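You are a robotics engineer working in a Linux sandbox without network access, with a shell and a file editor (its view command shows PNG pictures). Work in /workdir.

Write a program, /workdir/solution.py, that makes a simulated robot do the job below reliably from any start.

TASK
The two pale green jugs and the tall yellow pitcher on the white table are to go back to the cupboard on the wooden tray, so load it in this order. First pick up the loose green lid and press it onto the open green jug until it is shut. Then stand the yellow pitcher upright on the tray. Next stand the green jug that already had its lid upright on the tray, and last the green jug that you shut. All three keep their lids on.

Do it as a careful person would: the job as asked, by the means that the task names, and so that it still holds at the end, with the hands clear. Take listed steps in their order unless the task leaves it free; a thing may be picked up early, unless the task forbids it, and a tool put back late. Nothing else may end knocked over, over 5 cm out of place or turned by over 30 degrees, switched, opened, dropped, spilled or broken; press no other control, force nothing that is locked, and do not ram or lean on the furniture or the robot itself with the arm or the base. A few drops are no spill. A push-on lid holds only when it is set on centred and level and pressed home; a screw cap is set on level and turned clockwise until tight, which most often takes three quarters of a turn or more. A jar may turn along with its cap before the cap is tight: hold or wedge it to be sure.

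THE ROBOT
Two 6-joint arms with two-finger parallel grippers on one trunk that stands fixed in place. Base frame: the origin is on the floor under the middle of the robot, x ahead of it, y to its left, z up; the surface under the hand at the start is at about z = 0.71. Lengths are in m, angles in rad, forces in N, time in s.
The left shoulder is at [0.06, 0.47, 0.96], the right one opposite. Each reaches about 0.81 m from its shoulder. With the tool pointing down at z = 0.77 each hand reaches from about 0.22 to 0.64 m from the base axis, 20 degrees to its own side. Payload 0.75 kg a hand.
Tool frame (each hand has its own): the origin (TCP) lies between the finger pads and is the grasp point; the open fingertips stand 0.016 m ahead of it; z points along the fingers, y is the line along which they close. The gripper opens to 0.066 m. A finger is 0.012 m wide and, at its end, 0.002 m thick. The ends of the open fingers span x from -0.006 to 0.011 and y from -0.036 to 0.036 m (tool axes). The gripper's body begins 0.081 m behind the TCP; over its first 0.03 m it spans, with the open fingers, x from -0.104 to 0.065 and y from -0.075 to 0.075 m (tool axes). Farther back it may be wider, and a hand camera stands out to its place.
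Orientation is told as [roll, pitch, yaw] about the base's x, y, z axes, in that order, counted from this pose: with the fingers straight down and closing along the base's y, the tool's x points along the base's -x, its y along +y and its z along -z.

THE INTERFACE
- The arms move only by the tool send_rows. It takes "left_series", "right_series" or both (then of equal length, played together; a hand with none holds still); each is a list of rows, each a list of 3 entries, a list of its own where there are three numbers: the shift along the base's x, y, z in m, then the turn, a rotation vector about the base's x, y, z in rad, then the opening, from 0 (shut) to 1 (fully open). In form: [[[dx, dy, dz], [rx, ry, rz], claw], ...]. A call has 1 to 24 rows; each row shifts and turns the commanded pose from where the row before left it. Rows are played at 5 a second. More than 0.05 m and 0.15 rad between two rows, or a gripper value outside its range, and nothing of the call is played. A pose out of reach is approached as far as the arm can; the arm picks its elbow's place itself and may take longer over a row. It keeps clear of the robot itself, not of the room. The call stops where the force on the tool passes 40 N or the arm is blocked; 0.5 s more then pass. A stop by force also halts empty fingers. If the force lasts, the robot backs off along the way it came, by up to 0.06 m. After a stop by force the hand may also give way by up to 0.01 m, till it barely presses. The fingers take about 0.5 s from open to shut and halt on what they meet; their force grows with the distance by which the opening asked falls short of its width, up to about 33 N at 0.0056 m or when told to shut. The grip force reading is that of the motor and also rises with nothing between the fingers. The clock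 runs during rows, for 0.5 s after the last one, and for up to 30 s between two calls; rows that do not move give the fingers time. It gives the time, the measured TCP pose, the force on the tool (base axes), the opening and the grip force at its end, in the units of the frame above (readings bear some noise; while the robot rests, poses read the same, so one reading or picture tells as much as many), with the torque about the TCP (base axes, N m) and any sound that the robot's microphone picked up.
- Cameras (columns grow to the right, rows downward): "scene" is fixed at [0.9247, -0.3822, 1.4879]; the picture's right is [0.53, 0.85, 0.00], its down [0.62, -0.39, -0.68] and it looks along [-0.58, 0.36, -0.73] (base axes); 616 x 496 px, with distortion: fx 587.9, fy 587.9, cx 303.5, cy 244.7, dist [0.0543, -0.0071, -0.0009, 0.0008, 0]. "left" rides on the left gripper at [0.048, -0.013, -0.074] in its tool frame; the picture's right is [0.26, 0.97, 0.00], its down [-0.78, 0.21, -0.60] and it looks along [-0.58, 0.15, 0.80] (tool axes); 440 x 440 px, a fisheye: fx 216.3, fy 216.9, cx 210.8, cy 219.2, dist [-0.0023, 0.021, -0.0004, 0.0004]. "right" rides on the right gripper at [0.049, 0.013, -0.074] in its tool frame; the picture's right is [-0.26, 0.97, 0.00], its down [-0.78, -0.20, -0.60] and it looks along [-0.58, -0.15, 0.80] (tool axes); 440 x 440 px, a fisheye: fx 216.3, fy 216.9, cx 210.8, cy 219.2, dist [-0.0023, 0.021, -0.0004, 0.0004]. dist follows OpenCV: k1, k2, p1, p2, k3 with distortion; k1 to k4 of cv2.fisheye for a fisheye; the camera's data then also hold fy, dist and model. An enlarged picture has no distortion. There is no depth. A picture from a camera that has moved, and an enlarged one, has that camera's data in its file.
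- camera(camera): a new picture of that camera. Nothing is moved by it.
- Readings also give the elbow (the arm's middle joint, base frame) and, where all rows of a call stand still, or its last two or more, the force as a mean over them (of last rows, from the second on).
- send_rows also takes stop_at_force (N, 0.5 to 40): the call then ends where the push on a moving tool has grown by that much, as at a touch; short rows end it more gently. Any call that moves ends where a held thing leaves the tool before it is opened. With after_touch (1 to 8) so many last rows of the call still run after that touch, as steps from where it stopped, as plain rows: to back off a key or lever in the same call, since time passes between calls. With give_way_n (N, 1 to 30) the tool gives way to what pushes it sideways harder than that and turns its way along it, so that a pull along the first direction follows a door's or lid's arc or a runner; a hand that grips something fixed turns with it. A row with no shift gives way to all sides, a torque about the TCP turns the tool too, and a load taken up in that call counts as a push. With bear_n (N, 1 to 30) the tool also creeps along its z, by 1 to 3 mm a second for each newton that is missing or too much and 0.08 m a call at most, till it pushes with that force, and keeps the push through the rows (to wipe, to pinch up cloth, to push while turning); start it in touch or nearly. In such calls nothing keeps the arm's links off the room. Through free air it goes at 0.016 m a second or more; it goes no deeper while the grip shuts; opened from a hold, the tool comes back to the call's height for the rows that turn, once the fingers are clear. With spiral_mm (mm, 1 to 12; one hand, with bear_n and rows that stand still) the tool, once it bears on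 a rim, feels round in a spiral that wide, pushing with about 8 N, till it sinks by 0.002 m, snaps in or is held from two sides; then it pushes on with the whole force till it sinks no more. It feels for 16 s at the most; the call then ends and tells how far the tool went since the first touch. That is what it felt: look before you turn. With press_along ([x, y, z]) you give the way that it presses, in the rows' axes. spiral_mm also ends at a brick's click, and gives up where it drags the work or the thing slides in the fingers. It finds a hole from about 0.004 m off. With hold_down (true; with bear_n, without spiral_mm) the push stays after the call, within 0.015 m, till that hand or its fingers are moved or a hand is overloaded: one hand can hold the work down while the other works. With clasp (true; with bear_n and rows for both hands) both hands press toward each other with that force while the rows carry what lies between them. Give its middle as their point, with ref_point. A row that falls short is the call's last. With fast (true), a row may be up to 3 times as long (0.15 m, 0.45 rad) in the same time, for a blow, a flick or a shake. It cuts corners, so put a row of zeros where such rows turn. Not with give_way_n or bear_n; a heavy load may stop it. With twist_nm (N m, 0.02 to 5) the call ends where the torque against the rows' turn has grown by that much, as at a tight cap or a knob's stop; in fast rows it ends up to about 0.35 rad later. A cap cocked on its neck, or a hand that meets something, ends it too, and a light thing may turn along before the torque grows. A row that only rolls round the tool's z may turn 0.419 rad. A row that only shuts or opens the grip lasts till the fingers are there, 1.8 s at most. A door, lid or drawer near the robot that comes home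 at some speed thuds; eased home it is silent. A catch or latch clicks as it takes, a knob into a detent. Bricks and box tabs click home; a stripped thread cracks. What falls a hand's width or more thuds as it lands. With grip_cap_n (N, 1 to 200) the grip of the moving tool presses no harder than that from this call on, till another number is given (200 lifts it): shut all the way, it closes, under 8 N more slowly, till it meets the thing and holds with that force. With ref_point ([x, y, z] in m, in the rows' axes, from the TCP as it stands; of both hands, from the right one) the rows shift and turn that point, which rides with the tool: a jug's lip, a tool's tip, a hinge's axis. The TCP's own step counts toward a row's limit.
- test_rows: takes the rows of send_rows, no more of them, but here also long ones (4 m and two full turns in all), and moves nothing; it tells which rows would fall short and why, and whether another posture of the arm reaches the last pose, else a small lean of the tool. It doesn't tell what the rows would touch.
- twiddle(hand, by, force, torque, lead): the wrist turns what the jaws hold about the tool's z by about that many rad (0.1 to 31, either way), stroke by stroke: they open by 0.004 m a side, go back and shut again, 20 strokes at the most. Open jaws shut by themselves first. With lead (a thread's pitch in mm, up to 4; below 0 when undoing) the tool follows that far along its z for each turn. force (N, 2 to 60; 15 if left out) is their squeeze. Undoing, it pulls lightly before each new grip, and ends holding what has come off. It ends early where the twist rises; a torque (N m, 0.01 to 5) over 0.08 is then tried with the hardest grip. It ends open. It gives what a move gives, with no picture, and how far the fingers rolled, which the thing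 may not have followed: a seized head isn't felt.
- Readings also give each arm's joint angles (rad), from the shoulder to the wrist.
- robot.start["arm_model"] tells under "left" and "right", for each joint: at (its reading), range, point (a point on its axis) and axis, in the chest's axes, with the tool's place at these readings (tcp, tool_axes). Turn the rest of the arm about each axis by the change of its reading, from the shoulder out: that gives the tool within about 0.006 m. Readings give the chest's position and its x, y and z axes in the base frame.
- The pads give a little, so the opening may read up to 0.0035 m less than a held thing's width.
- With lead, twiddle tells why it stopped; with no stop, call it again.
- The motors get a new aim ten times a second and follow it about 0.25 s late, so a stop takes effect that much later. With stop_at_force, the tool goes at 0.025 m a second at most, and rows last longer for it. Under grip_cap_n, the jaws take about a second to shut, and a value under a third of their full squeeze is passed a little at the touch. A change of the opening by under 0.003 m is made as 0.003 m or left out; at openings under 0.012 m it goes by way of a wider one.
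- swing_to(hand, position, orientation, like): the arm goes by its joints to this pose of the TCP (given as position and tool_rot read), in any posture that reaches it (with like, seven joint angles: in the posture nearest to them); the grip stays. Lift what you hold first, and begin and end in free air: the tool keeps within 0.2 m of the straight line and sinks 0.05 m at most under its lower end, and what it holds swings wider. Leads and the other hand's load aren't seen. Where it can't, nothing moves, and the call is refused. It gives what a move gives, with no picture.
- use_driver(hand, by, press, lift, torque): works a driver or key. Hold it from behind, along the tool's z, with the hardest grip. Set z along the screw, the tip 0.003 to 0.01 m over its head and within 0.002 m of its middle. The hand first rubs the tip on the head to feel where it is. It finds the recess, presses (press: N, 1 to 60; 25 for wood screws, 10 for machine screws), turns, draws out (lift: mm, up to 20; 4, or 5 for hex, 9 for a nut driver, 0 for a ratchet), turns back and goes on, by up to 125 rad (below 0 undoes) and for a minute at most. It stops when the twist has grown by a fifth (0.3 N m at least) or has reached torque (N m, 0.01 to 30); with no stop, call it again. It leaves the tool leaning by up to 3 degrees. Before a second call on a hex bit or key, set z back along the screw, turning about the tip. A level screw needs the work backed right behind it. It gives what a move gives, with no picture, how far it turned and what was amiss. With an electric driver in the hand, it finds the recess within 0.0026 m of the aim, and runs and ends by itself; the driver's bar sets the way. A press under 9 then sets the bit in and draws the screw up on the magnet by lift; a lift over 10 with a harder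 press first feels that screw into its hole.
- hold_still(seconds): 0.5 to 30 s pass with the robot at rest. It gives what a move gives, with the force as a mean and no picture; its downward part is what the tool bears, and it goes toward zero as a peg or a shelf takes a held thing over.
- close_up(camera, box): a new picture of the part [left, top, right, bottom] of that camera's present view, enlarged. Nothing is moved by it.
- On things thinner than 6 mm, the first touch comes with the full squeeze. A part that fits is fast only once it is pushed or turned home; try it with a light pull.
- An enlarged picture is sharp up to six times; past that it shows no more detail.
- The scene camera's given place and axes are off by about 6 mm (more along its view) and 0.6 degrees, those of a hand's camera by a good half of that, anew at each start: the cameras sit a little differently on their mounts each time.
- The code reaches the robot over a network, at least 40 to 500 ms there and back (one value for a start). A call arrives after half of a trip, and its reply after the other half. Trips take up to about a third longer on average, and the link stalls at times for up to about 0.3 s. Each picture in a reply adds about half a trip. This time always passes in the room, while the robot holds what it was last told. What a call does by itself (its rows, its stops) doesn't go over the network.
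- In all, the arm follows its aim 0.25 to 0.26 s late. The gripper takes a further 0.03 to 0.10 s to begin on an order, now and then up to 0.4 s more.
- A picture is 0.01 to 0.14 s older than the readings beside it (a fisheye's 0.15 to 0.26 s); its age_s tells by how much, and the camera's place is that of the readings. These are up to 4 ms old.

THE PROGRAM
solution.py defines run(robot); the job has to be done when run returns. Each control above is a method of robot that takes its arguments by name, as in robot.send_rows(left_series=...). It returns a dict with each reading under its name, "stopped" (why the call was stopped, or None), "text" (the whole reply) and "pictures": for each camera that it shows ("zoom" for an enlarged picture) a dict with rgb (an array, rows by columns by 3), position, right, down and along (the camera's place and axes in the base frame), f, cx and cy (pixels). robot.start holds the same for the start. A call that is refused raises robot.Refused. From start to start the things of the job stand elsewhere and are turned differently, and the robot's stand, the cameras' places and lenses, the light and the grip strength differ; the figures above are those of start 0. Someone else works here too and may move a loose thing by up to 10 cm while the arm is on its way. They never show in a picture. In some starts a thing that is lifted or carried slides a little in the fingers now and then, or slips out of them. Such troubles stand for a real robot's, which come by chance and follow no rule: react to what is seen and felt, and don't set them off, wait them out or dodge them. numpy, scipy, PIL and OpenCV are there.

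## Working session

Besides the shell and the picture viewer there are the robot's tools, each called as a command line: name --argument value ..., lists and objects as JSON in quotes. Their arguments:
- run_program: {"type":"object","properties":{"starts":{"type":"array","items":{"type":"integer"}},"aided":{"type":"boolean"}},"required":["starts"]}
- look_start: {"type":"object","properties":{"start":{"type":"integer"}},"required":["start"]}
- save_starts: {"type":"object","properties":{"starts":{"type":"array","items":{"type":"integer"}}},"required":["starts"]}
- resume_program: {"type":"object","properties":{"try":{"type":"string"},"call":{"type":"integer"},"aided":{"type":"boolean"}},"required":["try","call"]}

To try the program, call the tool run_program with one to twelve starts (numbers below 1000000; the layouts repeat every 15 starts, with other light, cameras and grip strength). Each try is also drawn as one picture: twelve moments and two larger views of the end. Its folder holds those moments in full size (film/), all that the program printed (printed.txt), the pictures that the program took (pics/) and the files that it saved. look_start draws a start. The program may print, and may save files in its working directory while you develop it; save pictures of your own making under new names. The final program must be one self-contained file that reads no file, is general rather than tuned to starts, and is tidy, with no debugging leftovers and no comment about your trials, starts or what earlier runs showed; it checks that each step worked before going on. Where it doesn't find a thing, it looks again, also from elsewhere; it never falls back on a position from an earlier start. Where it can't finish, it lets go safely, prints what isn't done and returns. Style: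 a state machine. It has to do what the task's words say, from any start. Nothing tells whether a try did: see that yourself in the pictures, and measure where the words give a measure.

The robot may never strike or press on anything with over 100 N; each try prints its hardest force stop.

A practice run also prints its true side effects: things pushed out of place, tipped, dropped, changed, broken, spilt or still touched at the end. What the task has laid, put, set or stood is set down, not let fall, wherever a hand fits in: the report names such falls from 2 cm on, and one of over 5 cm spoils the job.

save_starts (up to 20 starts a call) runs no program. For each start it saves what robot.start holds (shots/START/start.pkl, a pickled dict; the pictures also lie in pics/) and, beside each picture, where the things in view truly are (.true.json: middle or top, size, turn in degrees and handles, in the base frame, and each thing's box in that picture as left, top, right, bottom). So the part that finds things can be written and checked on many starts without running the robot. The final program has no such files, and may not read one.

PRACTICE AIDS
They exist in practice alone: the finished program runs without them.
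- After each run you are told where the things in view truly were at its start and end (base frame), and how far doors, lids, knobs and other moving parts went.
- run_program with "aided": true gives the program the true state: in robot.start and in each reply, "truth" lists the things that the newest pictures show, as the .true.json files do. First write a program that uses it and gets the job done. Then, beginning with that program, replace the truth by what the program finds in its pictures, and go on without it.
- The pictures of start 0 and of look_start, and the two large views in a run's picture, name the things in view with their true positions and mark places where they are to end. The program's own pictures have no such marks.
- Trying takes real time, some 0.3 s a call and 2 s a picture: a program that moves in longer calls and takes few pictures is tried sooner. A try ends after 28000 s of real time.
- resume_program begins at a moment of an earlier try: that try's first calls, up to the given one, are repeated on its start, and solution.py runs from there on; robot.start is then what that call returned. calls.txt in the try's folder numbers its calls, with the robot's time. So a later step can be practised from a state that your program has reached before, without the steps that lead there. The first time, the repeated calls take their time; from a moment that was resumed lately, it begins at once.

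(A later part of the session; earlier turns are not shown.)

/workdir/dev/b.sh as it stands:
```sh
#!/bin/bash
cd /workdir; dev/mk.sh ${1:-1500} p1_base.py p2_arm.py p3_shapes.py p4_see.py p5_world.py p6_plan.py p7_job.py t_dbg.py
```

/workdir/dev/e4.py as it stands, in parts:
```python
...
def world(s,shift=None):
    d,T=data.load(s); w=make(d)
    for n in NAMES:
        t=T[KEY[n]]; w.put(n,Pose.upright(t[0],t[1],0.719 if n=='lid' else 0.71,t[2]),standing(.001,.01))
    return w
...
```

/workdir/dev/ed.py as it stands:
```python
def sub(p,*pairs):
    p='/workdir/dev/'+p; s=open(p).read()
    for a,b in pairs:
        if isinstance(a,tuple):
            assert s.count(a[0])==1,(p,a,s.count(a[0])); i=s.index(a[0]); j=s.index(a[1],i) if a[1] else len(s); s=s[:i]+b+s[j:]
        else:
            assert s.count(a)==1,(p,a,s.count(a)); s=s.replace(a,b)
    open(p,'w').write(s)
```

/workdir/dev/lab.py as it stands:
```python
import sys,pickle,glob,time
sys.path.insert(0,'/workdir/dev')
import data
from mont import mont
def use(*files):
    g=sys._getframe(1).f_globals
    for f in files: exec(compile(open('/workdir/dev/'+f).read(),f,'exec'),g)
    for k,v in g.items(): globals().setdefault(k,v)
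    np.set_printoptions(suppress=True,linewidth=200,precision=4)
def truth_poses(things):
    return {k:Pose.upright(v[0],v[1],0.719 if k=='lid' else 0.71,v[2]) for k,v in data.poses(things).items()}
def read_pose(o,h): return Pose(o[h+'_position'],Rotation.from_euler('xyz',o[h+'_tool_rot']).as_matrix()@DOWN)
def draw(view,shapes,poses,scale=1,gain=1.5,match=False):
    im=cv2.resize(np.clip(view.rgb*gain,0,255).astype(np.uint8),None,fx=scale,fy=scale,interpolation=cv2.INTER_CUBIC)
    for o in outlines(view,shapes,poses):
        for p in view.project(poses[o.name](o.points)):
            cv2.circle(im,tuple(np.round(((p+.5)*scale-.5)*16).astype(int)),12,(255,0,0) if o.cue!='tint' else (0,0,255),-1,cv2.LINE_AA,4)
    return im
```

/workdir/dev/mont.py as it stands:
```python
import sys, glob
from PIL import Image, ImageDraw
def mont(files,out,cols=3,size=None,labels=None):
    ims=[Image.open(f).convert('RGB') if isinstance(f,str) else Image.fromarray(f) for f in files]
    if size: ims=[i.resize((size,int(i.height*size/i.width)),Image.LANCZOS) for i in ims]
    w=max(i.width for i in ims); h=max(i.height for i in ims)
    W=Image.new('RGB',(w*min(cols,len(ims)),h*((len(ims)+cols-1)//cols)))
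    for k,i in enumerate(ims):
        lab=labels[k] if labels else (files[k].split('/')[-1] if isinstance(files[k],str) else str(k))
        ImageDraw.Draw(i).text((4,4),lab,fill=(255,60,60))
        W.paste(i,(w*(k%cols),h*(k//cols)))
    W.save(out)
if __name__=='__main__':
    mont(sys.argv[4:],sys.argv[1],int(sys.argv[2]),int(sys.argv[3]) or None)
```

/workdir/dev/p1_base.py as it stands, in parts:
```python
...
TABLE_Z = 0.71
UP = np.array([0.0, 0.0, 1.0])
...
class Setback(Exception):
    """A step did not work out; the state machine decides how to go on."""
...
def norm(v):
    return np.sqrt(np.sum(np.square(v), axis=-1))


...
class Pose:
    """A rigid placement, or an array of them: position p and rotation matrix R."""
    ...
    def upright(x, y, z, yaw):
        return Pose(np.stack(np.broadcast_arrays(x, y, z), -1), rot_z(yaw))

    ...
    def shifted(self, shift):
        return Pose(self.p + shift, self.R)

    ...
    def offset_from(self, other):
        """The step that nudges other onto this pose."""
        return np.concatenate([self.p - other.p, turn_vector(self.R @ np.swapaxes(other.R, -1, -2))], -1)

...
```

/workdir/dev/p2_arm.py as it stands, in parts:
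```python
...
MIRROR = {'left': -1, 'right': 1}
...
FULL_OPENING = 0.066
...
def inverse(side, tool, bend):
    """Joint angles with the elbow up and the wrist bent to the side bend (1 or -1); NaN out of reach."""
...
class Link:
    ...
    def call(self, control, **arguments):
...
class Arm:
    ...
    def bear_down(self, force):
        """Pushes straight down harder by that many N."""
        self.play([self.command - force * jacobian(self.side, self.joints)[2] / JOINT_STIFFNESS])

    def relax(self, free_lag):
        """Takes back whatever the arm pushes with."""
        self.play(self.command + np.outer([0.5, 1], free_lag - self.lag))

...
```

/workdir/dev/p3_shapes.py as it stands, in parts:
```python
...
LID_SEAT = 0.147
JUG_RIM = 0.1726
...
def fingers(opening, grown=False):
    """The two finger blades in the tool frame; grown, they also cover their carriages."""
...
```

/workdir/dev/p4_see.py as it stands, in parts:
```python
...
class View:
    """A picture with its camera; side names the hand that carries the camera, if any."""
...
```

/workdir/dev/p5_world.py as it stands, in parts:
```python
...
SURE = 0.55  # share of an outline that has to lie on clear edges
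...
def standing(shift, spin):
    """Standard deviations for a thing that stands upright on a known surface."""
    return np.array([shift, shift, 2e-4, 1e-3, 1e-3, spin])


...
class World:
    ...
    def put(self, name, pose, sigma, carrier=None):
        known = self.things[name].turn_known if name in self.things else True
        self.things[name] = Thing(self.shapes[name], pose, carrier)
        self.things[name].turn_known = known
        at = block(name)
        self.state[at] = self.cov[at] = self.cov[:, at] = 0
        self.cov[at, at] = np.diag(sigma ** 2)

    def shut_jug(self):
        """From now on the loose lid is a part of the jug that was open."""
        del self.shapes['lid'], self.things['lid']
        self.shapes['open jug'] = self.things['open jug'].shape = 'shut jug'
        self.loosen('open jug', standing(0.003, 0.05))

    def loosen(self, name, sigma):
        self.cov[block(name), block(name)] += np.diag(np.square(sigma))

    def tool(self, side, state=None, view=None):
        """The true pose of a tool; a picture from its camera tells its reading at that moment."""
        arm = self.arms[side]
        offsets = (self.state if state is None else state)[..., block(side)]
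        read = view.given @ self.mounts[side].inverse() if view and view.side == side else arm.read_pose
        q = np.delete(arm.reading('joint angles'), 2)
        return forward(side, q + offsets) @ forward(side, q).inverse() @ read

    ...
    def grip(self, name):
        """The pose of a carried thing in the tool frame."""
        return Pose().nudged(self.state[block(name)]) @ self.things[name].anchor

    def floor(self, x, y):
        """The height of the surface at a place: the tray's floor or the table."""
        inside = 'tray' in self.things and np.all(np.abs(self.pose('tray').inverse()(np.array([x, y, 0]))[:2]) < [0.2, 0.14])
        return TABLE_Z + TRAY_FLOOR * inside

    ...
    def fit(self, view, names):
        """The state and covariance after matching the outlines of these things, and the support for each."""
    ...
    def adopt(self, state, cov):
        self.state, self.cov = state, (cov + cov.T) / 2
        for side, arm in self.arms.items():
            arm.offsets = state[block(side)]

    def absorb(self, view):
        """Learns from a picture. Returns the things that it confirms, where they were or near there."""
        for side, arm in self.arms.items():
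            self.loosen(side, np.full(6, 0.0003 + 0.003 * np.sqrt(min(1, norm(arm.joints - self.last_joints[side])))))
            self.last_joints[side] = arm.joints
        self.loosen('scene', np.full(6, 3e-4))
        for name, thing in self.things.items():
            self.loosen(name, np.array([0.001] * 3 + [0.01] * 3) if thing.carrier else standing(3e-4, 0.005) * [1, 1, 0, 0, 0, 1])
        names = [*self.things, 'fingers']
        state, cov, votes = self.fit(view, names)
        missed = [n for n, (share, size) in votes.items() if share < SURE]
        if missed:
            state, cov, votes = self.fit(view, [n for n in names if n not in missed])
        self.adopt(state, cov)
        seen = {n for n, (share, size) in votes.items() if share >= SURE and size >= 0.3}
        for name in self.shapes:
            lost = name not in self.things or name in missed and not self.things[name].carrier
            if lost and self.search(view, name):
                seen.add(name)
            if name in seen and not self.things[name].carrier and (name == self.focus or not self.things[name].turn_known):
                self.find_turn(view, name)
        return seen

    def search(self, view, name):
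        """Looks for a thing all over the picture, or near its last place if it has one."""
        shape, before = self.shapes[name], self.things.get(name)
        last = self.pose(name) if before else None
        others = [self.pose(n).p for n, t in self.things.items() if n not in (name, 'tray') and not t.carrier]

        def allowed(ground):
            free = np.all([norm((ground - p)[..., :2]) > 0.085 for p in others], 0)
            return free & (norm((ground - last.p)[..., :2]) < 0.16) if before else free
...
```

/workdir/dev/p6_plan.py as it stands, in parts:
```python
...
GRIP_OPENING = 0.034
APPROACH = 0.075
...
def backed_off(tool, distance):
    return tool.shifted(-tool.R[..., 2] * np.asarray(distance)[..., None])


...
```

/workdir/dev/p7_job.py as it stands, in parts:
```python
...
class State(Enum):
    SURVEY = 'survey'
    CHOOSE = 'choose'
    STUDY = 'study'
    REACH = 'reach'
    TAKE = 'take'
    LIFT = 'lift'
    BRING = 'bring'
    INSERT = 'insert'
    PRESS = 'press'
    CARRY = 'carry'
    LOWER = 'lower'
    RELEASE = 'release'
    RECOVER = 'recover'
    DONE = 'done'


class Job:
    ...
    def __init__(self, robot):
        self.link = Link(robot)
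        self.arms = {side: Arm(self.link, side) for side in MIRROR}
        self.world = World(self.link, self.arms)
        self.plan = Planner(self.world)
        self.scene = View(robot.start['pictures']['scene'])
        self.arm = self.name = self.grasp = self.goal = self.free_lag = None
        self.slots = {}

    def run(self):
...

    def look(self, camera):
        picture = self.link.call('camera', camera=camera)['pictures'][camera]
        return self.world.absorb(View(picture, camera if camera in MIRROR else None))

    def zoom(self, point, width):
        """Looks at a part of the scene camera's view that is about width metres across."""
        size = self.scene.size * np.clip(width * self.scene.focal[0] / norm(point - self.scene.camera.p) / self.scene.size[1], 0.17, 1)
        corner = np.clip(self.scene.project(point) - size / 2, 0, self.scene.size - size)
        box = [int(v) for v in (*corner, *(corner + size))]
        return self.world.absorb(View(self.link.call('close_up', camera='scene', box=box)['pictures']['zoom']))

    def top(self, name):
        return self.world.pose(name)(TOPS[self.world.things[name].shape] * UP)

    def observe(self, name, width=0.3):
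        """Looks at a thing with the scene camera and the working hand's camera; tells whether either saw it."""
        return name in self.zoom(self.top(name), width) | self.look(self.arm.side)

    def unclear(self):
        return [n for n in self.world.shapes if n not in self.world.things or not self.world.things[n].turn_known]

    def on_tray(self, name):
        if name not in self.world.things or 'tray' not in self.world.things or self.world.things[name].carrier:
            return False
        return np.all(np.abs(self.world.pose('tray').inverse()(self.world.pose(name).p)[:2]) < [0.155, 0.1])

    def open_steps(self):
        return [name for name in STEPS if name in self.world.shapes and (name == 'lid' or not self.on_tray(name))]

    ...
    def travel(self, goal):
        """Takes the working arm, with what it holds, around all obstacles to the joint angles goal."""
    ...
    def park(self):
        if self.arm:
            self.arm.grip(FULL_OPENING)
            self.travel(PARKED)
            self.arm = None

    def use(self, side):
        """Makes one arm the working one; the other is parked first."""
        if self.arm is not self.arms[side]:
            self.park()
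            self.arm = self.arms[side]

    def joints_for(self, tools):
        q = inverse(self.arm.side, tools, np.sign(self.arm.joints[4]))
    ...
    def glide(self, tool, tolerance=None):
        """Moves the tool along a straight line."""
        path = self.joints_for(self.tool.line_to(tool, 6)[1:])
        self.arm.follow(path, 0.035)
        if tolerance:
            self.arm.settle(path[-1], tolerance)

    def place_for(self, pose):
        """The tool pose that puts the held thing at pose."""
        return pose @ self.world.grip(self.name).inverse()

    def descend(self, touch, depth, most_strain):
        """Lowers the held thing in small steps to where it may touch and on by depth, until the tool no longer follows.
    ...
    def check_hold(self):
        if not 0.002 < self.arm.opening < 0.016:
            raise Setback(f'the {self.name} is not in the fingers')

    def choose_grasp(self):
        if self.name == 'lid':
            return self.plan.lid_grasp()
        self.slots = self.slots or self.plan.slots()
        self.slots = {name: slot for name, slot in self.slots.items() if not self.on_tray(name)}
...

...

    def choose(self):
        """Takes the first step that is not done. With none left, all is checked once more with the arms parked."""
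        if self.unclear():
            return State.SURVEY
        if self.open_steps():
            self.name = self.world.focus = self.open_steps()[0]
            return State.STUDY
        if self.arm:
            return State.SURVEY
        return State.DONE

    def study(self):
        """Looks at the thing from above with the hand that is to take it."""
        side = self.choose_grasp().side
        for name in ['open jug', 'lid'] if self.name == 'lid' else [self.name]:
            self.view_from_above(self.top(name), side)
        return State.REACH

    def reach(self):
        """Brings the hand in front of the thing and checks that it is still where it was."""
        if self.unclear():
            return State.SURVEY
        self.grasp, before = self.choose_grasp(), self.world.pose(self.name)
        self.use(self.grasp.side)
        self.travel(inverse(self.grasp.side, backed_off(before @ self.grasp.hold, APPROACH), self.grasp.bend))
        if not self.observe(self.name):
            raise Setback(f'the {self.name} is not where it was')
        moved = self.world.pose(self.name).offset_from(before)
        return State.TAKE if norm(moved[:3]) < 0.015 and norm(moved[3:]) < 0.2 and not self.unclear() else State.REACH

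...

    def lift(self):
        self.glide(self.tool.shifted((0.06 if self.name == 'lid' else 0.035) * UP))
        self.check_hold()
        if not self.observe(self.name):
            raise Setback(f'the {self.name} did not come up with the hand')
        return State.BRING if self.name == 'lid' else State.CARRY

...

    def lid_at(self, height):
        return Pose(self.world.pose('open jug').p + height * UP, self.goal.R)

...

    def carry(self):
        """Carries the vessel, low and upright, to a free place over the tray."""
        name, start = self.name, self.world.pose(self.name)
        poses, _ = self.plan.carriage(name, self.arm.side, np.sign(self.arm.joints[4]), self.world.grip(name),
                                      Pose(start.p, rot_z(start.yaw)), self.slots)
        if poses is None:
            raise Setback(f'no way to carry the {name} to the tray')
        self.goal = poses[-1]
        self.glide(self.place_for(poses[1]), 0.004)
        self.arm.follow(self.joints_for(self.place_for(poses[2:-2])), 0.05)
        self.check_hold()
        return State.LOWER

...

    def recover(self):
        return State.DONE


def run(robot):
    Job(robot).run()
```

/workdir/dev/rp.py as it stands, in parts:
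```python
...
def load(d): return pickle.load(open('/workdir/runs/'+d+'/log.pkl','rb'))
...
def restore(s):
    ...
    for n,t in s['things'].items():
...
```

```bash
cd /workdir; export OMP_NUM_THREADS=1; python3 - <<'EOF'
import sys; sys.path.insert(0,'dev')
from ed import sub
sub('p5_world.py',
(("        for name in self.shapes:\n            lost","            if name in seen and not self.things[name].carrier"),'''        for name in self.shapes:
            if name not in self.things or name in missed and votes[name][1] >= 0.25:
                carried = name in self.things and self.things[name].carrier
                if self.trace_slide(view, name) if carried else self.search(view, name):
                    seen.add(name)
'''),
("    def search(self",'''    def trace_slide(self, view, name):
        """Looks for a carried thing that has slid in the fingers."""
        cov = self.cov.copy()
        self.loosen(name, [0.012] * 3 + [0.15] * 3)
        state, wider_cov, votes = self.fit(view, [name])
        found = votes.get(name, (0, 0))[0] >= SURE + 0.1
        self.adopt(*((state, wider_cov) if found else (self.state, cov)))
        return found

    def search(self'''))
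sub('p7_job.py',
("    RECOVER = 'recover'\n","    RECOVER = 'recover'\n    PUT_BACK = 'put_back'\n"),
("        self.slots = {}\n","        self.slots, self.seen, self.checked = {}, set(), False\n"),
("self.grasp = self.goal = self.free_lag","self.grasp = self.origin = self.goal = self.free_lag"),
(("    def observe(self","    def on_tray"),'''    def observe(self, name, width=0.3):
        """Looks over the table, closely at one thing, and with the working hand; tells whether that thing was seen."""
        seen = self.look('scene')
        return name in seen | self.zoom(self.top(name), width) | self.look(self.arm.side)

    def unclear(self):
        """The things whose place or turn is in doubt."""
        return [n for n in self.world.shapes if n not in self.seen or not self.world.things[n].turn_known]

    def has_moved(self, name, before, tolerance):
        change = self.world.pose(name).offset_from(before)
        return max(norm(change[:3]), 0.08 * norm(change[3:])) > tolerance or name in self.unclear()

'''),
("        return self.world.absorb(View(picture, camera if camera in MIRROR else None))\n","        return self.absorb(View(picture, camera if camera in MIRROR else None))\n"),
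("        return self.world.absorb(View(self.link.call('close_up'","        return self.absorb(View(self.link.call('close_up'"),
("    def look(self, camera)",'''    def absorb(self, view):
        seen = self.world.absorb(view)
        self.seen |= seen
        return seen

    def look(self, camera)'''),
("        if name not in self.world.things or 'tray' not in self.world.things or self.world.things[name].carrier:","        if not {name, 'tray'} <= self.seen or name == self.held:"),
("        self.park()\n        self.look('scene')\n","        self.park()\n        self.seen = set()\n        self.look('scene')\n"),
(("    def choose(self)","    def study"),'''    def choose(self):
        """Takes the first step that is not done. With none left, everything is looked over once more."""
        if self.unclear():
            return State.SURVEY
        if self.open_steps():
            self.name = self.world.focus = self.open_steps()[0]
            self.checked = False
            return State.STUDY
        if not self.checked:
            self.checked = True
            return State.SURVEY
        self.park()
        return State.DONE

'''),
(("        self.grasp, before = self.choose","    def lift"),'''        self.grasp, self.origin = self.choose_grasp(), self.world.pose(self.name)
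        self.use(self.grasp.side)
        self.travel(inverse(self.grasp.side, backed_off(self.origin @ self.grasp.hold, APPROACH), self.grasp.bend))
        if not self.observe(self.name):
            raise Setback(f'the {self.name} is not where it was')
        return State.REACH if self.has_moved(self.name, self.origin, 0.015) else State.TAKE

    def take(self):
        """Moves in, with a last look half way, and shuts the fingers."""
        self.origin = self.world.pose(self.name)
        self.arm.grip(GRIP_OPENING)
        self.glide(backed_off(self.origin @ self.grasp.hold, APPROACH))
        self.glide(backed_off(self.origin @ self.grasp.hold, 0.04), 0.002)
        if not self.observe(self.name) or self.has_moved(self.name, self.origin, 0.012):
            raise Setback(f'the {self.name} was moved')
        self.origin = self.world.pose(self.name)
        self.glide(backed_off(self.origin @ self.grasp.hold, 0.02))
        self.glide(self.origin @ self.grasp.hold, 0.002)
        self.free_lag = self.arm.lag
        self.arm.grip(0)
        self.check_hold()
        self.origin = self.origin @ self.grasp.hold @ self.grasp.grip
        self.world.put(self.name, self.grasp.grip, np.array([0.004, 0.002, 0.004, 0.05, 0.08, 0.05]), self.arm.side)
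        return State.LIFT

'''),
(("    def lid_at(self","    def carry"),'''    def lid_at(self, height, aside=(0, 0)):
        return Pose(self.world.pose('open jug').p + [*aside, height], self.goal.R)

    def insert(self):
        """Centres the lid over the mouth and lowers it in. If it lands on the rim, it is raised and tried again."""
        self.link.sounds = ''
        self.glide(self.place_for(self.lid_at(0.21)))
        for aside in 0.0015 * np.array([(0, 0), (0, 0), (1, 0), (-1, 0), (0, 1), (0, -1)]):
            for _ in range(3):
                self.glide(self.place_for(self.lid_at(JUG_RIM + 0.012, aside)), 0.001)
                if not self.observe('open jug', 0.2):
                    raise Setback('the open jug is not under the lid')
                if norm((self.world.pose('lid').p - self.lid_at(0, aside).p)[:2]) < 0.0012:
                    break
            self.check_hold()
            self.free_lag = self.arm.lag
            if self.descend(self.lid_at(JUG_RIM, aside), JUG_RIM - LID_SEAT, 0.012) > 0.014:
                return State.PRESS
            self.arm.relax(self.free_lag)
        raise Setback('the lid does not go into the jug')

    def press(self):
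        """Pushes the lid down harder and harder until it snaps home, easing off between tries."""
        for most in (24, 30, 36):
            for _ in range(most // 2):
                if 'snap' not in self.link.sounds:
                    self.arm.bear_down(2)
            self.arm.relax(self.free_lag)
            if 'snap' in self.link.sounds:
                self.plan.ribs['open jug'] = self.world.pose('lid').yaw - self.world.pose('open jug').yaw
                self.world.shut_jug()
                self.name = 'open jug'
                return State.RELEASE
            self.glide(self.place_for(self.lid_at(LID_SEAT + 0.003)))
        raise Setback('the lid does not snap home')

'''),
(("    def recover(self)","\n\ndef run"),'''    def recover(self):
        """Gets the hand clear after a setback. What it still holds is put back; what it has lost is sought anew."""
        if self.held and 0.002 < self.arm.opening < 0.016:
            return State.PUT_BACK
        if self.held:
            pose = self.world.pose(self.held)
            self.world.put(self.name, Pose.upright(*pose.p[:2], self.world.floor(*pose.p[:2]), pose.yaw), standing(0.01, 0.1))
        if self.arm and self.arm.opening < FULL_OPENING - 0.005:
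            self.arm.grip(GRIP_OPENING)
            self.glide(backed_off(self.tool, APPROACH))
        return State.SURVEY

    def put_back(self):
        """Takes the held thing back to where it was picked up."""
        self.goal = self.origin
        if self.name == 'lid':
            self.glide(self.tool.shifted(0.05 * UP))
            self.travel(inverse(self.arm.side, self.place_for(self.goal.shifted(0.06 * UP)), self.grasp.bend))
        elif norm((self.world.pose(self.name).p - self.goal.p)[:2]) > 0.02:
            self.glide(self.tool.shifted((TABLE_Z + 0.08 - self.world.pose(self.name).p[2]) * UP))
            self.glide(self.place_for(self.goal.shifted((TABLE_Z + 0.08 - self.goal.p[2]) * UP)))
        return State.LOWER
'''))
EOF
dev/b.sh
```

```text
built
```

run_program --starts '[100,101,102,103,104,105,106,107]' --aided true

```text
start 100: the program ran to its end; ended at 37 s after 15 calls; force stops 0; side effects: none; picture: runs/017_start100/film.png
truly, at the start (base frame, m): jug middle [0.43, -0.303, 0.797], turned -90.0 degrees; pitcher middle [0.639, -0.293, 0.826], turned -90.0 degrees; tray top [0.54, -0.073, 0.719], turned 0.0 degrees; jug middle [0.386, 0.224, 0.797], turned -46.0 degrees; jug lid middle [0.4, 0.238, 0.882], turned -46.0 degrees; jug lid middle [0.48, -0.073, 0.745], turned -90.0 degrees; wooden tray middle [0.54, -0.073, 0.741], turned 0.0 degrees; pitcher lid middle [0.66, -0.293, 0.938], turned -90.0 degrees
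truly, at the end (base frame, m): jug middle [0.43, -0.303, 0.797], turned -90.0 degrees; pitcher middle [0.639, -0.293, 0.826], turned -90.0 degrees; tray top [0.54, -0.073, 0.719], turned 0.0 degrees; jug middle [0.386, 0.224, 0.797], turned -46.0 degrees; pitcher lid middle [0.66, -0.293, 0.938], turned -90.0 degrees; jug lid middle [0.48, -0.073, 0.745], turned -90.0 degrees; wooden tray middle [0.54, -0.073, 0.741], turned 0.0 degrees; jug lid middle [0.4, 0.238, 0.882], turned -46.0 degrees
Traceback (most recent call last):

start 101: the program ran to its end; ended at 75 s after 49 calls; force stops 0; side effects: jug/cap is still touched; picture: runs/017_start101/film.png
truly, at the start (base frame, m): jug middle [0.296, -0.101, 0.797], turned -135.0 degrees; pitcher middle [0.45, -0.241, 0.826], turned -135.0 degrees; tray top [0.536, -0.016, 0.719], turned -45.0 degrees; jug middle [0.692, 0.332, 0.797], turned 111.0 degrees; pitcher lid middle [0.465, -0.256, 0.938], turned -135.0 degrees; jug lid middle [0.494, 0.027, 0.745], turned -135.0 degrees; wooden tray middle [0.536, -0.016, 0.741], turned -45.0 degrees
truly, at the end (base frame, m): jug middle [0.296, -0.101, 0.797], turned -135.0 degrees; pitcher middle [0.45, -0.241, 0.826], turned -135.0 degrees; tray top [0.536, -0.016, 0.719], turned -45.0 degrees; jug middle [0.692, 0.332, 0.797], turned 111.0 degrees; jug lid middle [0.31, -0.116, 0.921], turned -148.0 degrees; pitcher lid middle [0.465, -0.256, 0.938], turned -135.0 degrees; wooden tray middle [0.536, -0.016, 0.741], turned -45.0 degrees
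Traceback (most recent call last):

start 102: the program ran to its end; ended at 29 s after 14 calls; force stops 0; side effects: none; picture: runs/017_start102/film.png
truly, at the start (base frame, m): jug middle [0.43, -0.333, 0.797], turned -90.0 degrees; pitcher middle [0.639, -0.323, 0.826], turned -90.0 degrees; tray top [0.54, -0.103, 0.719], turned 0.0 degrees; jug middle [0.414, 0.158, 0.797], turned 8.0 degrees; jug lid middle [0.411, 0.177, 0.882], turned 8.0 degrees; jug lid middle [0.48, -0.103, 0.745], turned -90.0 degrees; pitcher lid middle [0.66, -0.323, 0.938], turned -90.0 degrees; wooden tray middle [0.54, -0.103, 0.741], turned 0.0 degrees
truly, at the end (base frame, m): jug middle [0.43, -0.333, 0.797], turned -90.0 degrees; pitcher middle [0.639, -0.323, 0.826], turned -90.0 degrees; tray top [0.54, -0.103, 0.719], turned 0.0 degrees; jug middle [0.414, 0.158, 0.797], turned 8.0 degrees; pitcher lid middle [0.66, -0.323, 0.938], turned -90.0 degrees; jug lid middle [0.48, -0.103, 0.745], turned -90.0 degrees; wooden tray middle [0.54, -0.103, 0.741], turned 0.0 degrees
Traceback (most recent call last):

start 103: the program ran to its end; ended at 65 s after 33 calls; force stops 0; side effects: none; picture: runs/017_start103/film.png
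truly, at the start (base frame, m): jug middle [0.431, -0.298, 0.797], turned -90.0 degrees; pitcher middle [0.639, -0.288, 0.826], turned -90.0 degrees; tray top [0.54, -0.068, 0.719], turned 0.0 degrees; jug middle [0.393, 0.232, 0.797], turned -127.0 degrees; jug lid middle [0.409, 0.22, 0.882], turned -127.0 degrees; pitcher lid middle [0.66, -0.288, 0.938], turned -90.0 degrees; jug lid middle [0.48, -0.068, 0.745], turned -90.0 degrees; wooden tray middle [0.54, -0.068, 0.741], turned 0.0 degrees
truly, at the end (base frame, m): jug middle [0.431, -0.298, 0.797], turned -90.0 degrees; pitcher middle [0.639, -0.288, 0.826], turned -90.0 degrees; tray top [0.54, -0.068, 0.719], turned 0.0 degrees; jug middle [0.393, 0.232, 0.797], turned -127.0 degrees; pitcher lid middle [0.66, -0.288, 0.938], turned -90.0 degrees; jug lid middle [0.48, -0.068, 0.745], turned -90.0 degrees; wooden tray middle [0.54, -0.068, 0.741], turned 0.0 degrees; jug lid middle [0.409, 0.22, 0.882], turned -127.0 degrees
Traceback (most recent call last):

start 104: the program ran to its end; ended at 21 s after 8 calls; force stops 0; side effects: none; picture: runs/017_start104/film.png
truly, at the start (base frame, m): jug middle [0.381, -0.261, 0.797], turned -90.0 degrees; pitcher middle [0.589, -0.251, 0.826], turned -90.0 degrees; tray top [0.49, -0.031, 0.719], turned 0.0 degrees; jug middle [0.369, 0.238, 0.797], turned 46.0 degrees; jug lid middle [0.355, 0.252, 0.882], turned 46.0 degrees; pitcher lid middle [0.61, -0.251, 0.938], turned -90.0 degrees; jug lid middle [0.43, -0.031, 0.745], turned -90.0 degrees; wooden tray middle [0.49, -0.031, 0.741], turned 0.0 degrees
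truly, at the end (base frame, m): jug middle [0.381, -0.261, 0.797], turned -90.0 degrees; pitcher middle [0.589, -0.251, 0.826], turned -90.0 degrees; tray top [0.49, -0.031, 0.719], turned 0.0 degrees; jug middle [0.369, 0.238, 0.797], turned 46.0 degrees; jug lid middle [0.355, 0.252, 0.882], turned 46.0 degrees
Traceback (most recent call last):

start 105: the program ran to its end; ended at 70 s after 45 calls; force stops 0; side effects: none; picture: runs/017_start105/film.png
truly, at the start (base frame, m): jug middle [0.38, -0.235, 0.797], turned -90.0 degrees; pitcher middle [0.589, -0.225, 0.826], turned -90.0 degrees; tray top [0.49, -0.005, 0.719], turned 0.0 degrees; jug middle [0.35, 0.243, 0.797], turned 164.0 degrees; jug lid middle [0.344, 0.224, 0.882], turned 164.0 degrees; pitcher lid middle [0.61, -0.225, 0.938], turned -90.0 degrees; jug lid middle [0.43, -0.005, 0.745], turned -90.0 degrees; wooden tray middle [0.49, -0.005, 0.741], turned 0.0 degrees
truly, at the end (base frame, m): jug middle [0.38, -0.235, 0.797], turned -90.0 degrees; pitcher middle [0.589, -0.225, 0.826], turned -90.0 degrees; tray top [0.49, -0.005, 0.719], turned 0.0 degrees; jug middle [0.35, 0.243, 0.797], turned 164.0 degrees; jug lid middle [0.43, -0.005, 0.745], turned -90.0 degrees; wooden tray middle [0.49, -0.005, 0.741], turned 0.0 degrees; jug lid middle [0.344, 0.224, 0.882], turned 164.0 degrees; pitcher lid middle [0.61, -0.225, 0.938], turned -90.0 degrees
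Traceback (most recent call last):

start 106: the program ran to its end; ended at 23 s after 8 calls; force stops 0; side effects: none; picture: runs/017_start106/film.png
truly, at the start (base frame, m): jug middle [0.43, -0.374, 0.797], turned -90.0 degrees; pitcher middle [0.639, -0.364, 0.826], turned -90.0 degrees; tray top [0.54, -0.144, 0.719], turned 0.0 degrees; jug middle [0.402, 0.113, 0.797], turned 146.0 degrees; jug lid middle [0.391, 0.097, 0.882], turned 146.0 degrees; jug lid middle [0.48, -0.144, 0.745], turned -90.0 degrees; wooden tray middle [0.54, -0.144, 0.741], turned 0.0 degrees; pitcher lid middle [0.66, -0.364, 0.938], turned -90.0 degrees
truly, at the end (base frame, m): jug middle [0.43, -0.374, 0.797], turned -90.0 degrees; pitcher middle [0.639, -0.364, 0.826], turned -90.0 degrees; tray top [0.54, -0.144, 0.719], turned 0.0 degrees; jug middle [0.402, 0.113, 0.797], turned 146.0 degrees
Traceback (most recent call last):

start 107: the program ran to its end; ended at 41 s after 18 calls; force stops 0; side effects: none; picture: runs/017_start107/film.png
truly, at the start (base frame, m): jug middle [0.338, -0.14, 0.797], turned -135.0 degrees; pitcher middle [0.493, -0.281, 0.826], turned -135.0 degrees; tray top [0.578, -0.055, 0.719], turned -45.0 degrees; jug middle [0.662, 0.242, 0.797], turned -34.0 degrees; pitcher lid middle [0.508, -0.296, 0.938], turned -135.0 degrees; jug lid middle [0.536, -0.013, 0.745], turned -135.0 degrees; wooden tray middle [0.578, -0.055, 0.741], turned -45.0 degrees
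truly, at the end (base frame, m): jug middle [0.338, -0.14, 0.797], turned -135.0 degrees; pitcher middle [0.493, -0.281, 0.826], turned -135.0 degrees; tray top [0.578, -0.055, 0.719], turned -45.0 degrees; jug middle [0.662, 0.242, 0.797], turned -34.0 degrees; pitcher lid middle [0.508, -0.296, 0.938], turned -135.0 degrees; jug lid middle [0.536, -0.013, 0.745], turned -135.0 degrees; wooden tray middle [0.578, -0.055, 0.741], turned -45.0 degrees
Traceback (most recent call last):
```

```bash
cd /workdir; for s in 100 101 104; do tail -5 runs/017_start$s/log.txt; done
```

```text
                                                      ~~~~~~~^^^^^^^^^^^
  File "solution.py", line 790, in absorb
    if name not in self.things or name in missed and votes[name][1] >= 0.25:
                                                     ~~~~~^^^^^^
KeyError: 'open jug'
                                                      ~~~~~~~^^^^^^^^^^^
  File "solution.py", line 790, in absorb
    if name not in self.things or name in missed and votes[name][1] >= 0.25:
                                                     ~~~~~^^^^^^
KeyError: 'tray'
                                                      ~~~~~~~^^^^^^^^^^^
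  File "solution.py", line 790, in absorb
    if name not in self.things or name in missed and votes[name][1] >= 0.25:
                                                     ~~~~~^^^^^^
KeyError: 'tray'
```

```bash
cd /workdir; export OMP_NUM_THREADS=1; python3 - <<'EOF'
import sys; sys.path.insert(0,'dev')
from ed import sub
sub('p5_world.py',
("            state, cov, votes = self.fit(view, [n for n in names if n not in missed])\n","            state, cov, _ = self.fit(view, [n for n in names if n not in missed])\n"))
EOF
cat > /tmp/e.py <<'EOF'
import sys; sys.path.insert(0,'dev')
from rp import *
S,T=load('016_start6')
for k in range(0,len(S),3):
    w,v=restore(S[k]); seen=w.absorb(v)
    if seen!=S[k]['seen']: print(k,seen,S[k]['seen'])
print('ok')
EOF
python3 /tmp/e.py; dev/b.sh; rm -rf runs/017_*
```

```text
ok
built
```

run_program --starts '[100,101,102,103,104,105,106,107]' --aided true

```text
start 100: the program ran to its end; ended at 435 s after 248 calls; force stops 0; side effects: none; picture: runs/018_start100/film.png
truly, at the start (base frame, m): jug middle [0.43, -0.303, 0.797], turned -90.0 degrees; pitcher middle [0.639, -0.293, 0.826], turned -90.0 degrees; tray top [0.54, -0.073, 0.719], turned 0.0 degrees; jug middle [0.386, 0.224, 0.797], turned -46.0 degrees; jug lid middle [0.4, 0.238, 0.882], turned -46.0 degrees; jug lid middle [0.48, -0.073, 0.745], turned -90.0 degrees; wooden tray middle [0.54, -0.073, 0.741], turned 0.0 degrees; pitcher lid middle [0.66, -0.293, 0.938], turned -90.0 degrees
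truly, at the end (base frame, m): jug middle [0.405, -0.14, 0.806], turned -60.0 degrees; pitcher middle [0.642, -0.119, 0.835], turned -77.0 degrees; tray top [0.54, -0.073, 0.719], turned 0.0 degrees; jug middle [0.511, 0.002, 0.806], turned -163.0 degrees

start 101: the program ran to its end; ended at 360 s after 242 calls; force stops 0; side effects: none; picture: runs/018_start101/film.png
truly, at the start (base frame, m): jug middle [0.296, -0.101, 0.797], turned -135.0 degrees; pitcher middle [0.45, -0.241, 0.826], turned -135.0 degrees; tray top [0.536, -0.016, 0.719], turned -45.0 degrees; jug middle [0.692, 0.332, 0.797], turned 111.0 degrees; pitcher lid middle [0.465, -0.256, 0.938], turned -135.0 degrees; jug lid middle [0.494, 0.027, 0.745], turned -135.0 degrees; wooden tray middle [0.536, -0.016, 0.741], turned -45.0 degrees
truly, at the end (base frame, m): jug middle [0.399, 0.039, 0.806], turned -127.0 degrees; pitcher middle [0.576, -0.119, 0.835], turned -104.0 degrees; tray top [0.536, -0.016, 0.719], turned -45.0 degrees; jug middle [0.598, 0.023, 0.806], turned 78.0 degrees

start 102: the program ran to its end; ended at 318 s after 224 calls; force stops 0; side effects: none; picture: runs/018_start102/film.png
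truly, at the start (base frame, m): jug middle [0.43, -0.333, 0.797], turned -90.0 degrees; pitcher middle [0.639, -0.323, 0.826], turned -90.0 degrees; tray top [0.54, -0.103, 0.719], turned 0.0 degrees; jug middle [0.414, 0.158, 0.797], turned 8.0 degrees; jug lid middle [0.411, 0.177, 0.882], turned 8.0 degrees; jug lid middle [0.48, -0.103, 0.745], turned -90.0 degrees; pitcher lid middle [0.66, -0.323, 0.938], turned -90.0 degrees; wooden tray middle [0.54, -0.103, 0.741], turned 0.0 degrees
truly, at the end (base frame, m): jug middle [0.41, -0.171, 0.806], turned -64.0 degrees; pitcher middle [0.638, -0.146, 0.835], turned -77.0 degrees; tray top [0.54, -0.103, 0.719], turned 0.0 degrees; jug middle [0.534, -0.057, 0.806], turned -11.0 degrees

start 103: the program ran to its end; ended at 464 s after 274 calls; force stops 0; side effects: none; picture: runs/018_start103/film.png
truly, at the start (base frame, m): jug middle [0.431, -0.298, 0.797], turned -90.0 degrees; pitcher middle [0.639, -0.288, 0.826], turned -90.0 degrees; tray top [0.54, -0.068, 0.719], turned 0.0 degrees; jug middle [0.393, 0.232, 0.797], turned -127.0 degrees; jug lid middle [0.409, 0.22, 0.882], turned -127.0 degrees; pitcher lid middle [0.66, -0.288, 0.938], turned -90.0 degrees; jug lid middle [0.48, -0.068, 0.745], turned -90.0 degrees; wooden tray middle [0.54, -0.068, 0.741], turned 0.0 degrees
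truly, at the end (base frame, m): jug middle [0.41, -0.139, 0.806], turned -65.0 degrees; pitcher middle [0.639, -0.11, 0.835], turned -79.0 degrees; tray top [0.54, -0.068, 0.719], turned 0.0 degrees; jug middle [0.501, 0.0, 0.806], turned -112.0 degrees

start 104: the program ran to its end; ended at 420 s after 254 calls; force stops 0; side effects: none; picture: runs/018_start104/film.png
truly, at the start (base frame, m): jug middle [0.381, -0.261, 0.797], turned -90.0 degrees; pitcher middle [0.589, -0.251, 0.826], turned -90.0 degrees; tray top [0.49, -0.031, 0.719], turned 0.0 degrees; jug middle [0.369, 0.238, 0.797], turned 46.0 degrees; jug lid middle [0.355, 0.252, 0.882], turned 46.0 degrees; pitcher lid middle [0.61, -0.251, 0.938], turned -90.0 degrees; jug lid middle [0.43, -0.031, 0.745], turned -90.0 degrees; wooden tray middle [0.49, -0.031, 0.741], turned 0.0 degrees
truly, at the end (base frame, m): jug middle [0.354, -0.094, 0.806], turned -75.0 degrees; pitcher middle [0.573, -0.079, 0.835], turned -62.0 degrees; tray top [0.49, -0.031, 0.719], turned 0.0 degrees; jug middle [0.484, 0.034, 0.806], turned 102.0 degrees

start 105: the program ran to its end; ended at 378 s after 250 calls; force stops 0; side effects: none; picture: runs/018_start105/film.png
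truly, at the start (base frame, m): jug middle [0.38, -0.235, 0.797], turned -90.0 degrees; pitcher middle [0.589, -0.225, 0.826], turned -90.0 degrees; tray top [0.49, -0.005, 0.719], turned 0.0 degrees; jug middle [0.35, 0.243, 0.797], turned 164.0 degrees; jug lid middle [0.344, 0.224, 0.882], turned 164.0 degrees; pitcher lid middle [0.61, -0.225, 0.938], turned -90.0 degrees; jug lid middle [0.43, -0.005, 0.745], turned -90.0 degrees; wooden tray middle [0.49, -0.005, 0.741], turned 0.0 degrees
truly, at the end (base frame, m): jug middle [0.356, -0.072, 0.806], turned -61.0 degrees; pitcher middle [0.574, -0.048, 0.835], turned -62.0 degrees; tray top [0.49, -0.005, 0.719], turned 0.0 degrees; jug middle [0.485, 0.062, 0.806], turned 111.0 degrees

start 106: the program ran to its end; ended at 585 s after 303 calls; force stops 0; side effects: none; picture: runs/018_start106/film.png
truly, at the start (base frame, m): jug middle [0.43, -0.374, 0.797], turned -90.0 degrees; pitcher middle [0.639, -0.364, 0.826], turned -90.0 degrees; tray top [0.54, -0.144, 0.719], turned 0.0 degrees; jug middle [0.402, 0.113, 0.797], turned 146.0 degrees; jug lid middle [0.391, 0.097, 0.882], turned 146.0 degrees; jug lid middle [0.48, -0.144, 0.745], turned -90.0 degrees; wooden tray middle [0.54, -0.144, 0.741], turned 0.0 degrees; pitcher lid middle [0.66, -0.364, 0.938], turned -90.0 degrees
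truly, at the end (base frame, m): jug middle [0.41, -0.21, 0.806], turned -60.0 degrees; pitcher middle [0.623, -0.196, 0.835], turned -49.0 degrees; tray top [0.54, -0.144, 0.719], turned 0.0 degrees; jug middle [0.52, -0.066, 0.806], turned 168.0 degrees
survey: could not make out the open jug

start 107: the program ran to its end; ended at 425 s after 255 calls; force stops 0; side effects: none; picture: runs/018_start107/film.png
truly, at the start (base frame, m): jug middle [0.338, -0.14, 0.797], turned -135.0 degrees; pitcher middle [0.493, -0.281, 0.826], turned -135.0 degrees; tray top [0.578, -0.055, 0.719], turned -45.0 degrees; jug middle [0.662, 0.242, 0.797], turned -34.0 degrees; pitcher lid middle [0.508, -0.296, 0.938], turned -135.0 degrees; jug lid middle [0.536, -0.013, 0.745], turned -135.0 degrees; wooden tray middle [0.578, -0.055, 0.741], turned -45.0 degrees
truly, at the end (base frame, m): jug middle [0.44, -0.001, 0.806], turned -125.0 degrees; pitcher middle [0.602, -0.156, 0.835], turned -75.0 degrees; tray top [0.578, -0.055, 0.719], turned -45.0 degrees; jug middle [0.597, -0.009, 0.806], turned -34.0 degrees
```

```bash
cd /workdir; export OMP_NUM_THREADS=1; python3 dev/sm.py 018 | cut -c1-420; head -36 runs/018_start106/log.txt | cut -c1-150
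```

```text
018_start100 91 | 25/1 3/8 1/7 3/7 |  | o039 lower SLIDE pitcher [ -6.  -1. -17.] t7; o042 lower SLIDE pitcher [-5. -4. -9.] t3 | 
018_start101 88 | 26/0 0/6 0/4 2/8 |  |  | 
018_start102 88 | 26/4 1/7 2/9 3/6 |  |  | 
018_start103 108 | 25/-0 1/7 -0/6 4/8 |  | o056 lower SLIDE pitcher [-3. -4. -7.] t0 | 
018_start104 96 | 25/2 2/8 5/11 2/7 |  |  | 
018_start105 94 | 25/2 0/6 0/11 3/6 |  |  | 
018_start106 127 | 25/-1 1/7 -0/8 5/7 |  |  | ['survey: could not make out the open jug']
018_start107 94 | 26/-0 -0/6 1/8 2/7 |  |  | 
SURVEY None call 6 t 18 
  o000 scene 2.2s +P?(-1.6 0.2 180) +T +L? +J(5.9 0.0 1)
  o001 scene 1.1s +P?(-1.7 0.4 180) -T +L? -J
  o002 scene 1.6s +P?(-1.1 0.6 180) +T +L? +J(5.0 1.2 1) +O?(-1.3 2.1 -180)
  o003 scene 0.5s -P? +T +L -J -O?
  o004 scene 0.2s -P? -T -L +J(4.1 1.9 1) -O?
  o005 scene 1.7s +P?(-0.8 0.8 -180) -T +L -J +O?(-0.8 2.3 180)
  o006 right 1.3s +P?(1.4 1.1 -180) +T(2.0 1.9 -0) -L -J -O?
  o007 scene 1.7s +P?(1.3 1.2 -180) -T +L(2.5 2.0 -4) -J +O?(1.5 2.5 180)
  o008 right 1.4s +P(2.4 1.4 -1) +T(2.9 2.3 -0) -L -J -O?
  o009 scene 1.1s +P(2.3 1.4 -2) +T(3.0 2.1 -0) -L -J +O?(2.4 2.7 180)
  o010 right 1.1s +P(2.6 0.8 -2) +T(2.8 1.1 -0) +L(3.9 0.9 -4) -J -O?
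  o011 scene 1.0s +P(2.6 0.7 -2) -T -L -J +O?(2.9 1.5 -180)
  o012 right 1.2s +P(3.0 0.5 -2) +T(3.6 0.9 -0) +L(4.0 0.8 -4) -J -O?
  o013 scene 1.1s +P(3.0 0.5 -2) -T -L -J +O?(3.3 1.2 -179)
  o014 right 1.1s +P(2.8 0.4 -2) +T(3.1 0.7 -0) +L(3.9 0.6 -4) -J -O?
  o015 scene 1.1s +P(2.9 0.4 -2) -T -L -J +O?(3.2 1.1 -179)
  o016 right 0.8s +P(2.7 0.2 -2) +T(3.1 0.8 -0) +L(3.5 0.6 -4) -J -O?
  o017 scene 1.0s +P(2.8 0.3 -2) -T -L -J +O?(3.0 1.0 -179)
  o018 right 1.1s +P(2.8 0.3 -2) +T(3.1 0.8 -0) +L(3.7 0.5 -4) -J -O?
  o019 scene 1.1s +P(2.8 0.3 -2) -T -L -J +O?(3.1 1.0 -179)
  o020 right 1.0s +P(2.8 0.2 -2) +T(2.9 0.8 -0) +L(3.6 0.6 -3) -J -O?
  o021 scene 1.1s +P(2.8 0.3 -2) -T -L -J +O?(3.0 1.0 -179)
  o022 right 1.1s +P(2.8 0.1 -2) +T(2.9 0.7 -0) +L(3.4 0.6 -3) +J(4.3 1.8 2) -O?
  o023 scene 1.0s +P(2.8 0.1 -2) -T -L -J +O?(3.0 0.8 -179)
  o024 right 1.1s +P(2.9 0.1 -2) +T(2.9 0.7 -0) +L(3.5 0.6 -3) -J -O?
  o025 scene 1.0s +P(2.9 0.2 -2) -T -L -J +O?(3.0 0.8 -179)
  o026 right 1.0s +P(2.8 0.1 -2) +T(2.7 0.6 -0) +L(3.5 0.6 -3) -J -O?
  o027 scene 1.0s +P(2.8 0.2 -2) -T -L -J +O?(3.0 0.8 -179)
  o028 right 1.0s +P(2.2 -0.1 -2) +T +L(2.8 0.5 -3) +J(3.4 2.2 2) -O?
  o029 scene 0.9s +P(2.3 -0.1 -2) -T -L -J +O?(2.4 0.6 -179)
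  o030 right 0.9s +P(2.4 -0.1 -2) +T +L(2.9 0.8 -3) -J -O?
  o031 scene 0.9s +P(2.4 -0.0 -2) -T -L -J +O?(2.4 0.7 -179)
  o032 right 1.0s +P(2.4 -0.7 -2) +T(1.8 -0.4 -0) +L(2.2 -0.1 -3) -J -O?
survey: could not make out the open jug
RECOVER None call 67 t 139 w 0.0660
```

```bash
cd /workdir/runs/018_start106; python3 ../../dev/mont.py /tmp/m.png 3 560 o005.jpg o010.jpg o012.jpg o009.jpg o018.jpg o032.jpg; sed -n 36,60p log.txt | cut -c1-140
```

```text
RECOVER None call 67 t 139 w 0.0660
SURVEY None call 67 t 139 w 0.0660
  o033 scene 1.3s +P(2.2 -0.9 -2) +T +L +J(3.3 0.6 1) +O?(2.2 -0.5 -179)
  o034 scene 1.4s +P(2.3 -0.8 -2) -T +L -J +O?(2.3 -0.5 -179)
  o035 scene 1.2s +P(2.3 -0.8 -2) +T +L +J(3.2 0.4 1) +O?(2.3 -0.5 -179)
  o036 scene 0.4s -P +T +L -J -O?
  o037 scene 0.3s -P -T -L +J(3.2 0.3 1) -O?
  o038 scene 1.2s +P(2.3 -0.7 -2) -T -L -J +O?(2.2 -0.3 -179)
  o039 scene 1.1s +P(2.3 -0.7 -2) -T -L -J +O?(2.3 -0.3 -179)
  o040 right 1.2s +P(2.1 -0.7 -2) +T(1.3 -0.1 -0) +L(2.1 -0.4 -3) -J -O?
  o041 scene 1.3s +P(2.1 -0.7 -2) -T -L -J +O(2.1 -0.4 0)
CHOOSE None call 80 t 163 w 0.0660
STUDY lid call 80 t 163 w 0.0660
   grasp right 1 lean 15 d skew 0 rib v 1.0
  o042 right 1.3s +P(2.1 -0.7 -2) +T(1.3 -0.2 -0) +L(2.2 -0.3 -3) -J -O
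  o043 right 0.5s +P(1.8 -0.9 -2) +T(1.4 -0.3 -0) +L(2.2 -0.6 -3) -J -O
REACH lid call 86 t 176 w 0.0660
   grasp right 1 lean 15 d skew 0 rib v 1.0
  o044 scene 0.4s +P(1.9 -1.2 -2) +T(1.2 -0.2 -0) +L(2.0 -0.8 -4) +J(2.7 0.0 1) +O(2.1 -0.9 0)
  o045 scene 0.8s -P +T(1.3 -0.2 -0) +L(2.2 -0.7 -4) -J -O
  o046 right 1.0s -P +T(1.7 0.4 -0) +L(2.5 -0.3 -7) -J -O
TAKE lid call 90 t 180 w 0.0660
  o047 scene 0.5s +P(2.2 -1.0 -2) +T(1.5 0.4 -0) +L(2.4 -0.4 -7) +J(3.0 0.3 1) +O(2.6 -0.6 0)
  o048 scene 0.7s -P +T(1.6 0.3 -0) +L(2.5 -0.2 -5) -J -O
  o049 right 0.9s -P -T +L(2.7 -0.2 -5) -J -O
```

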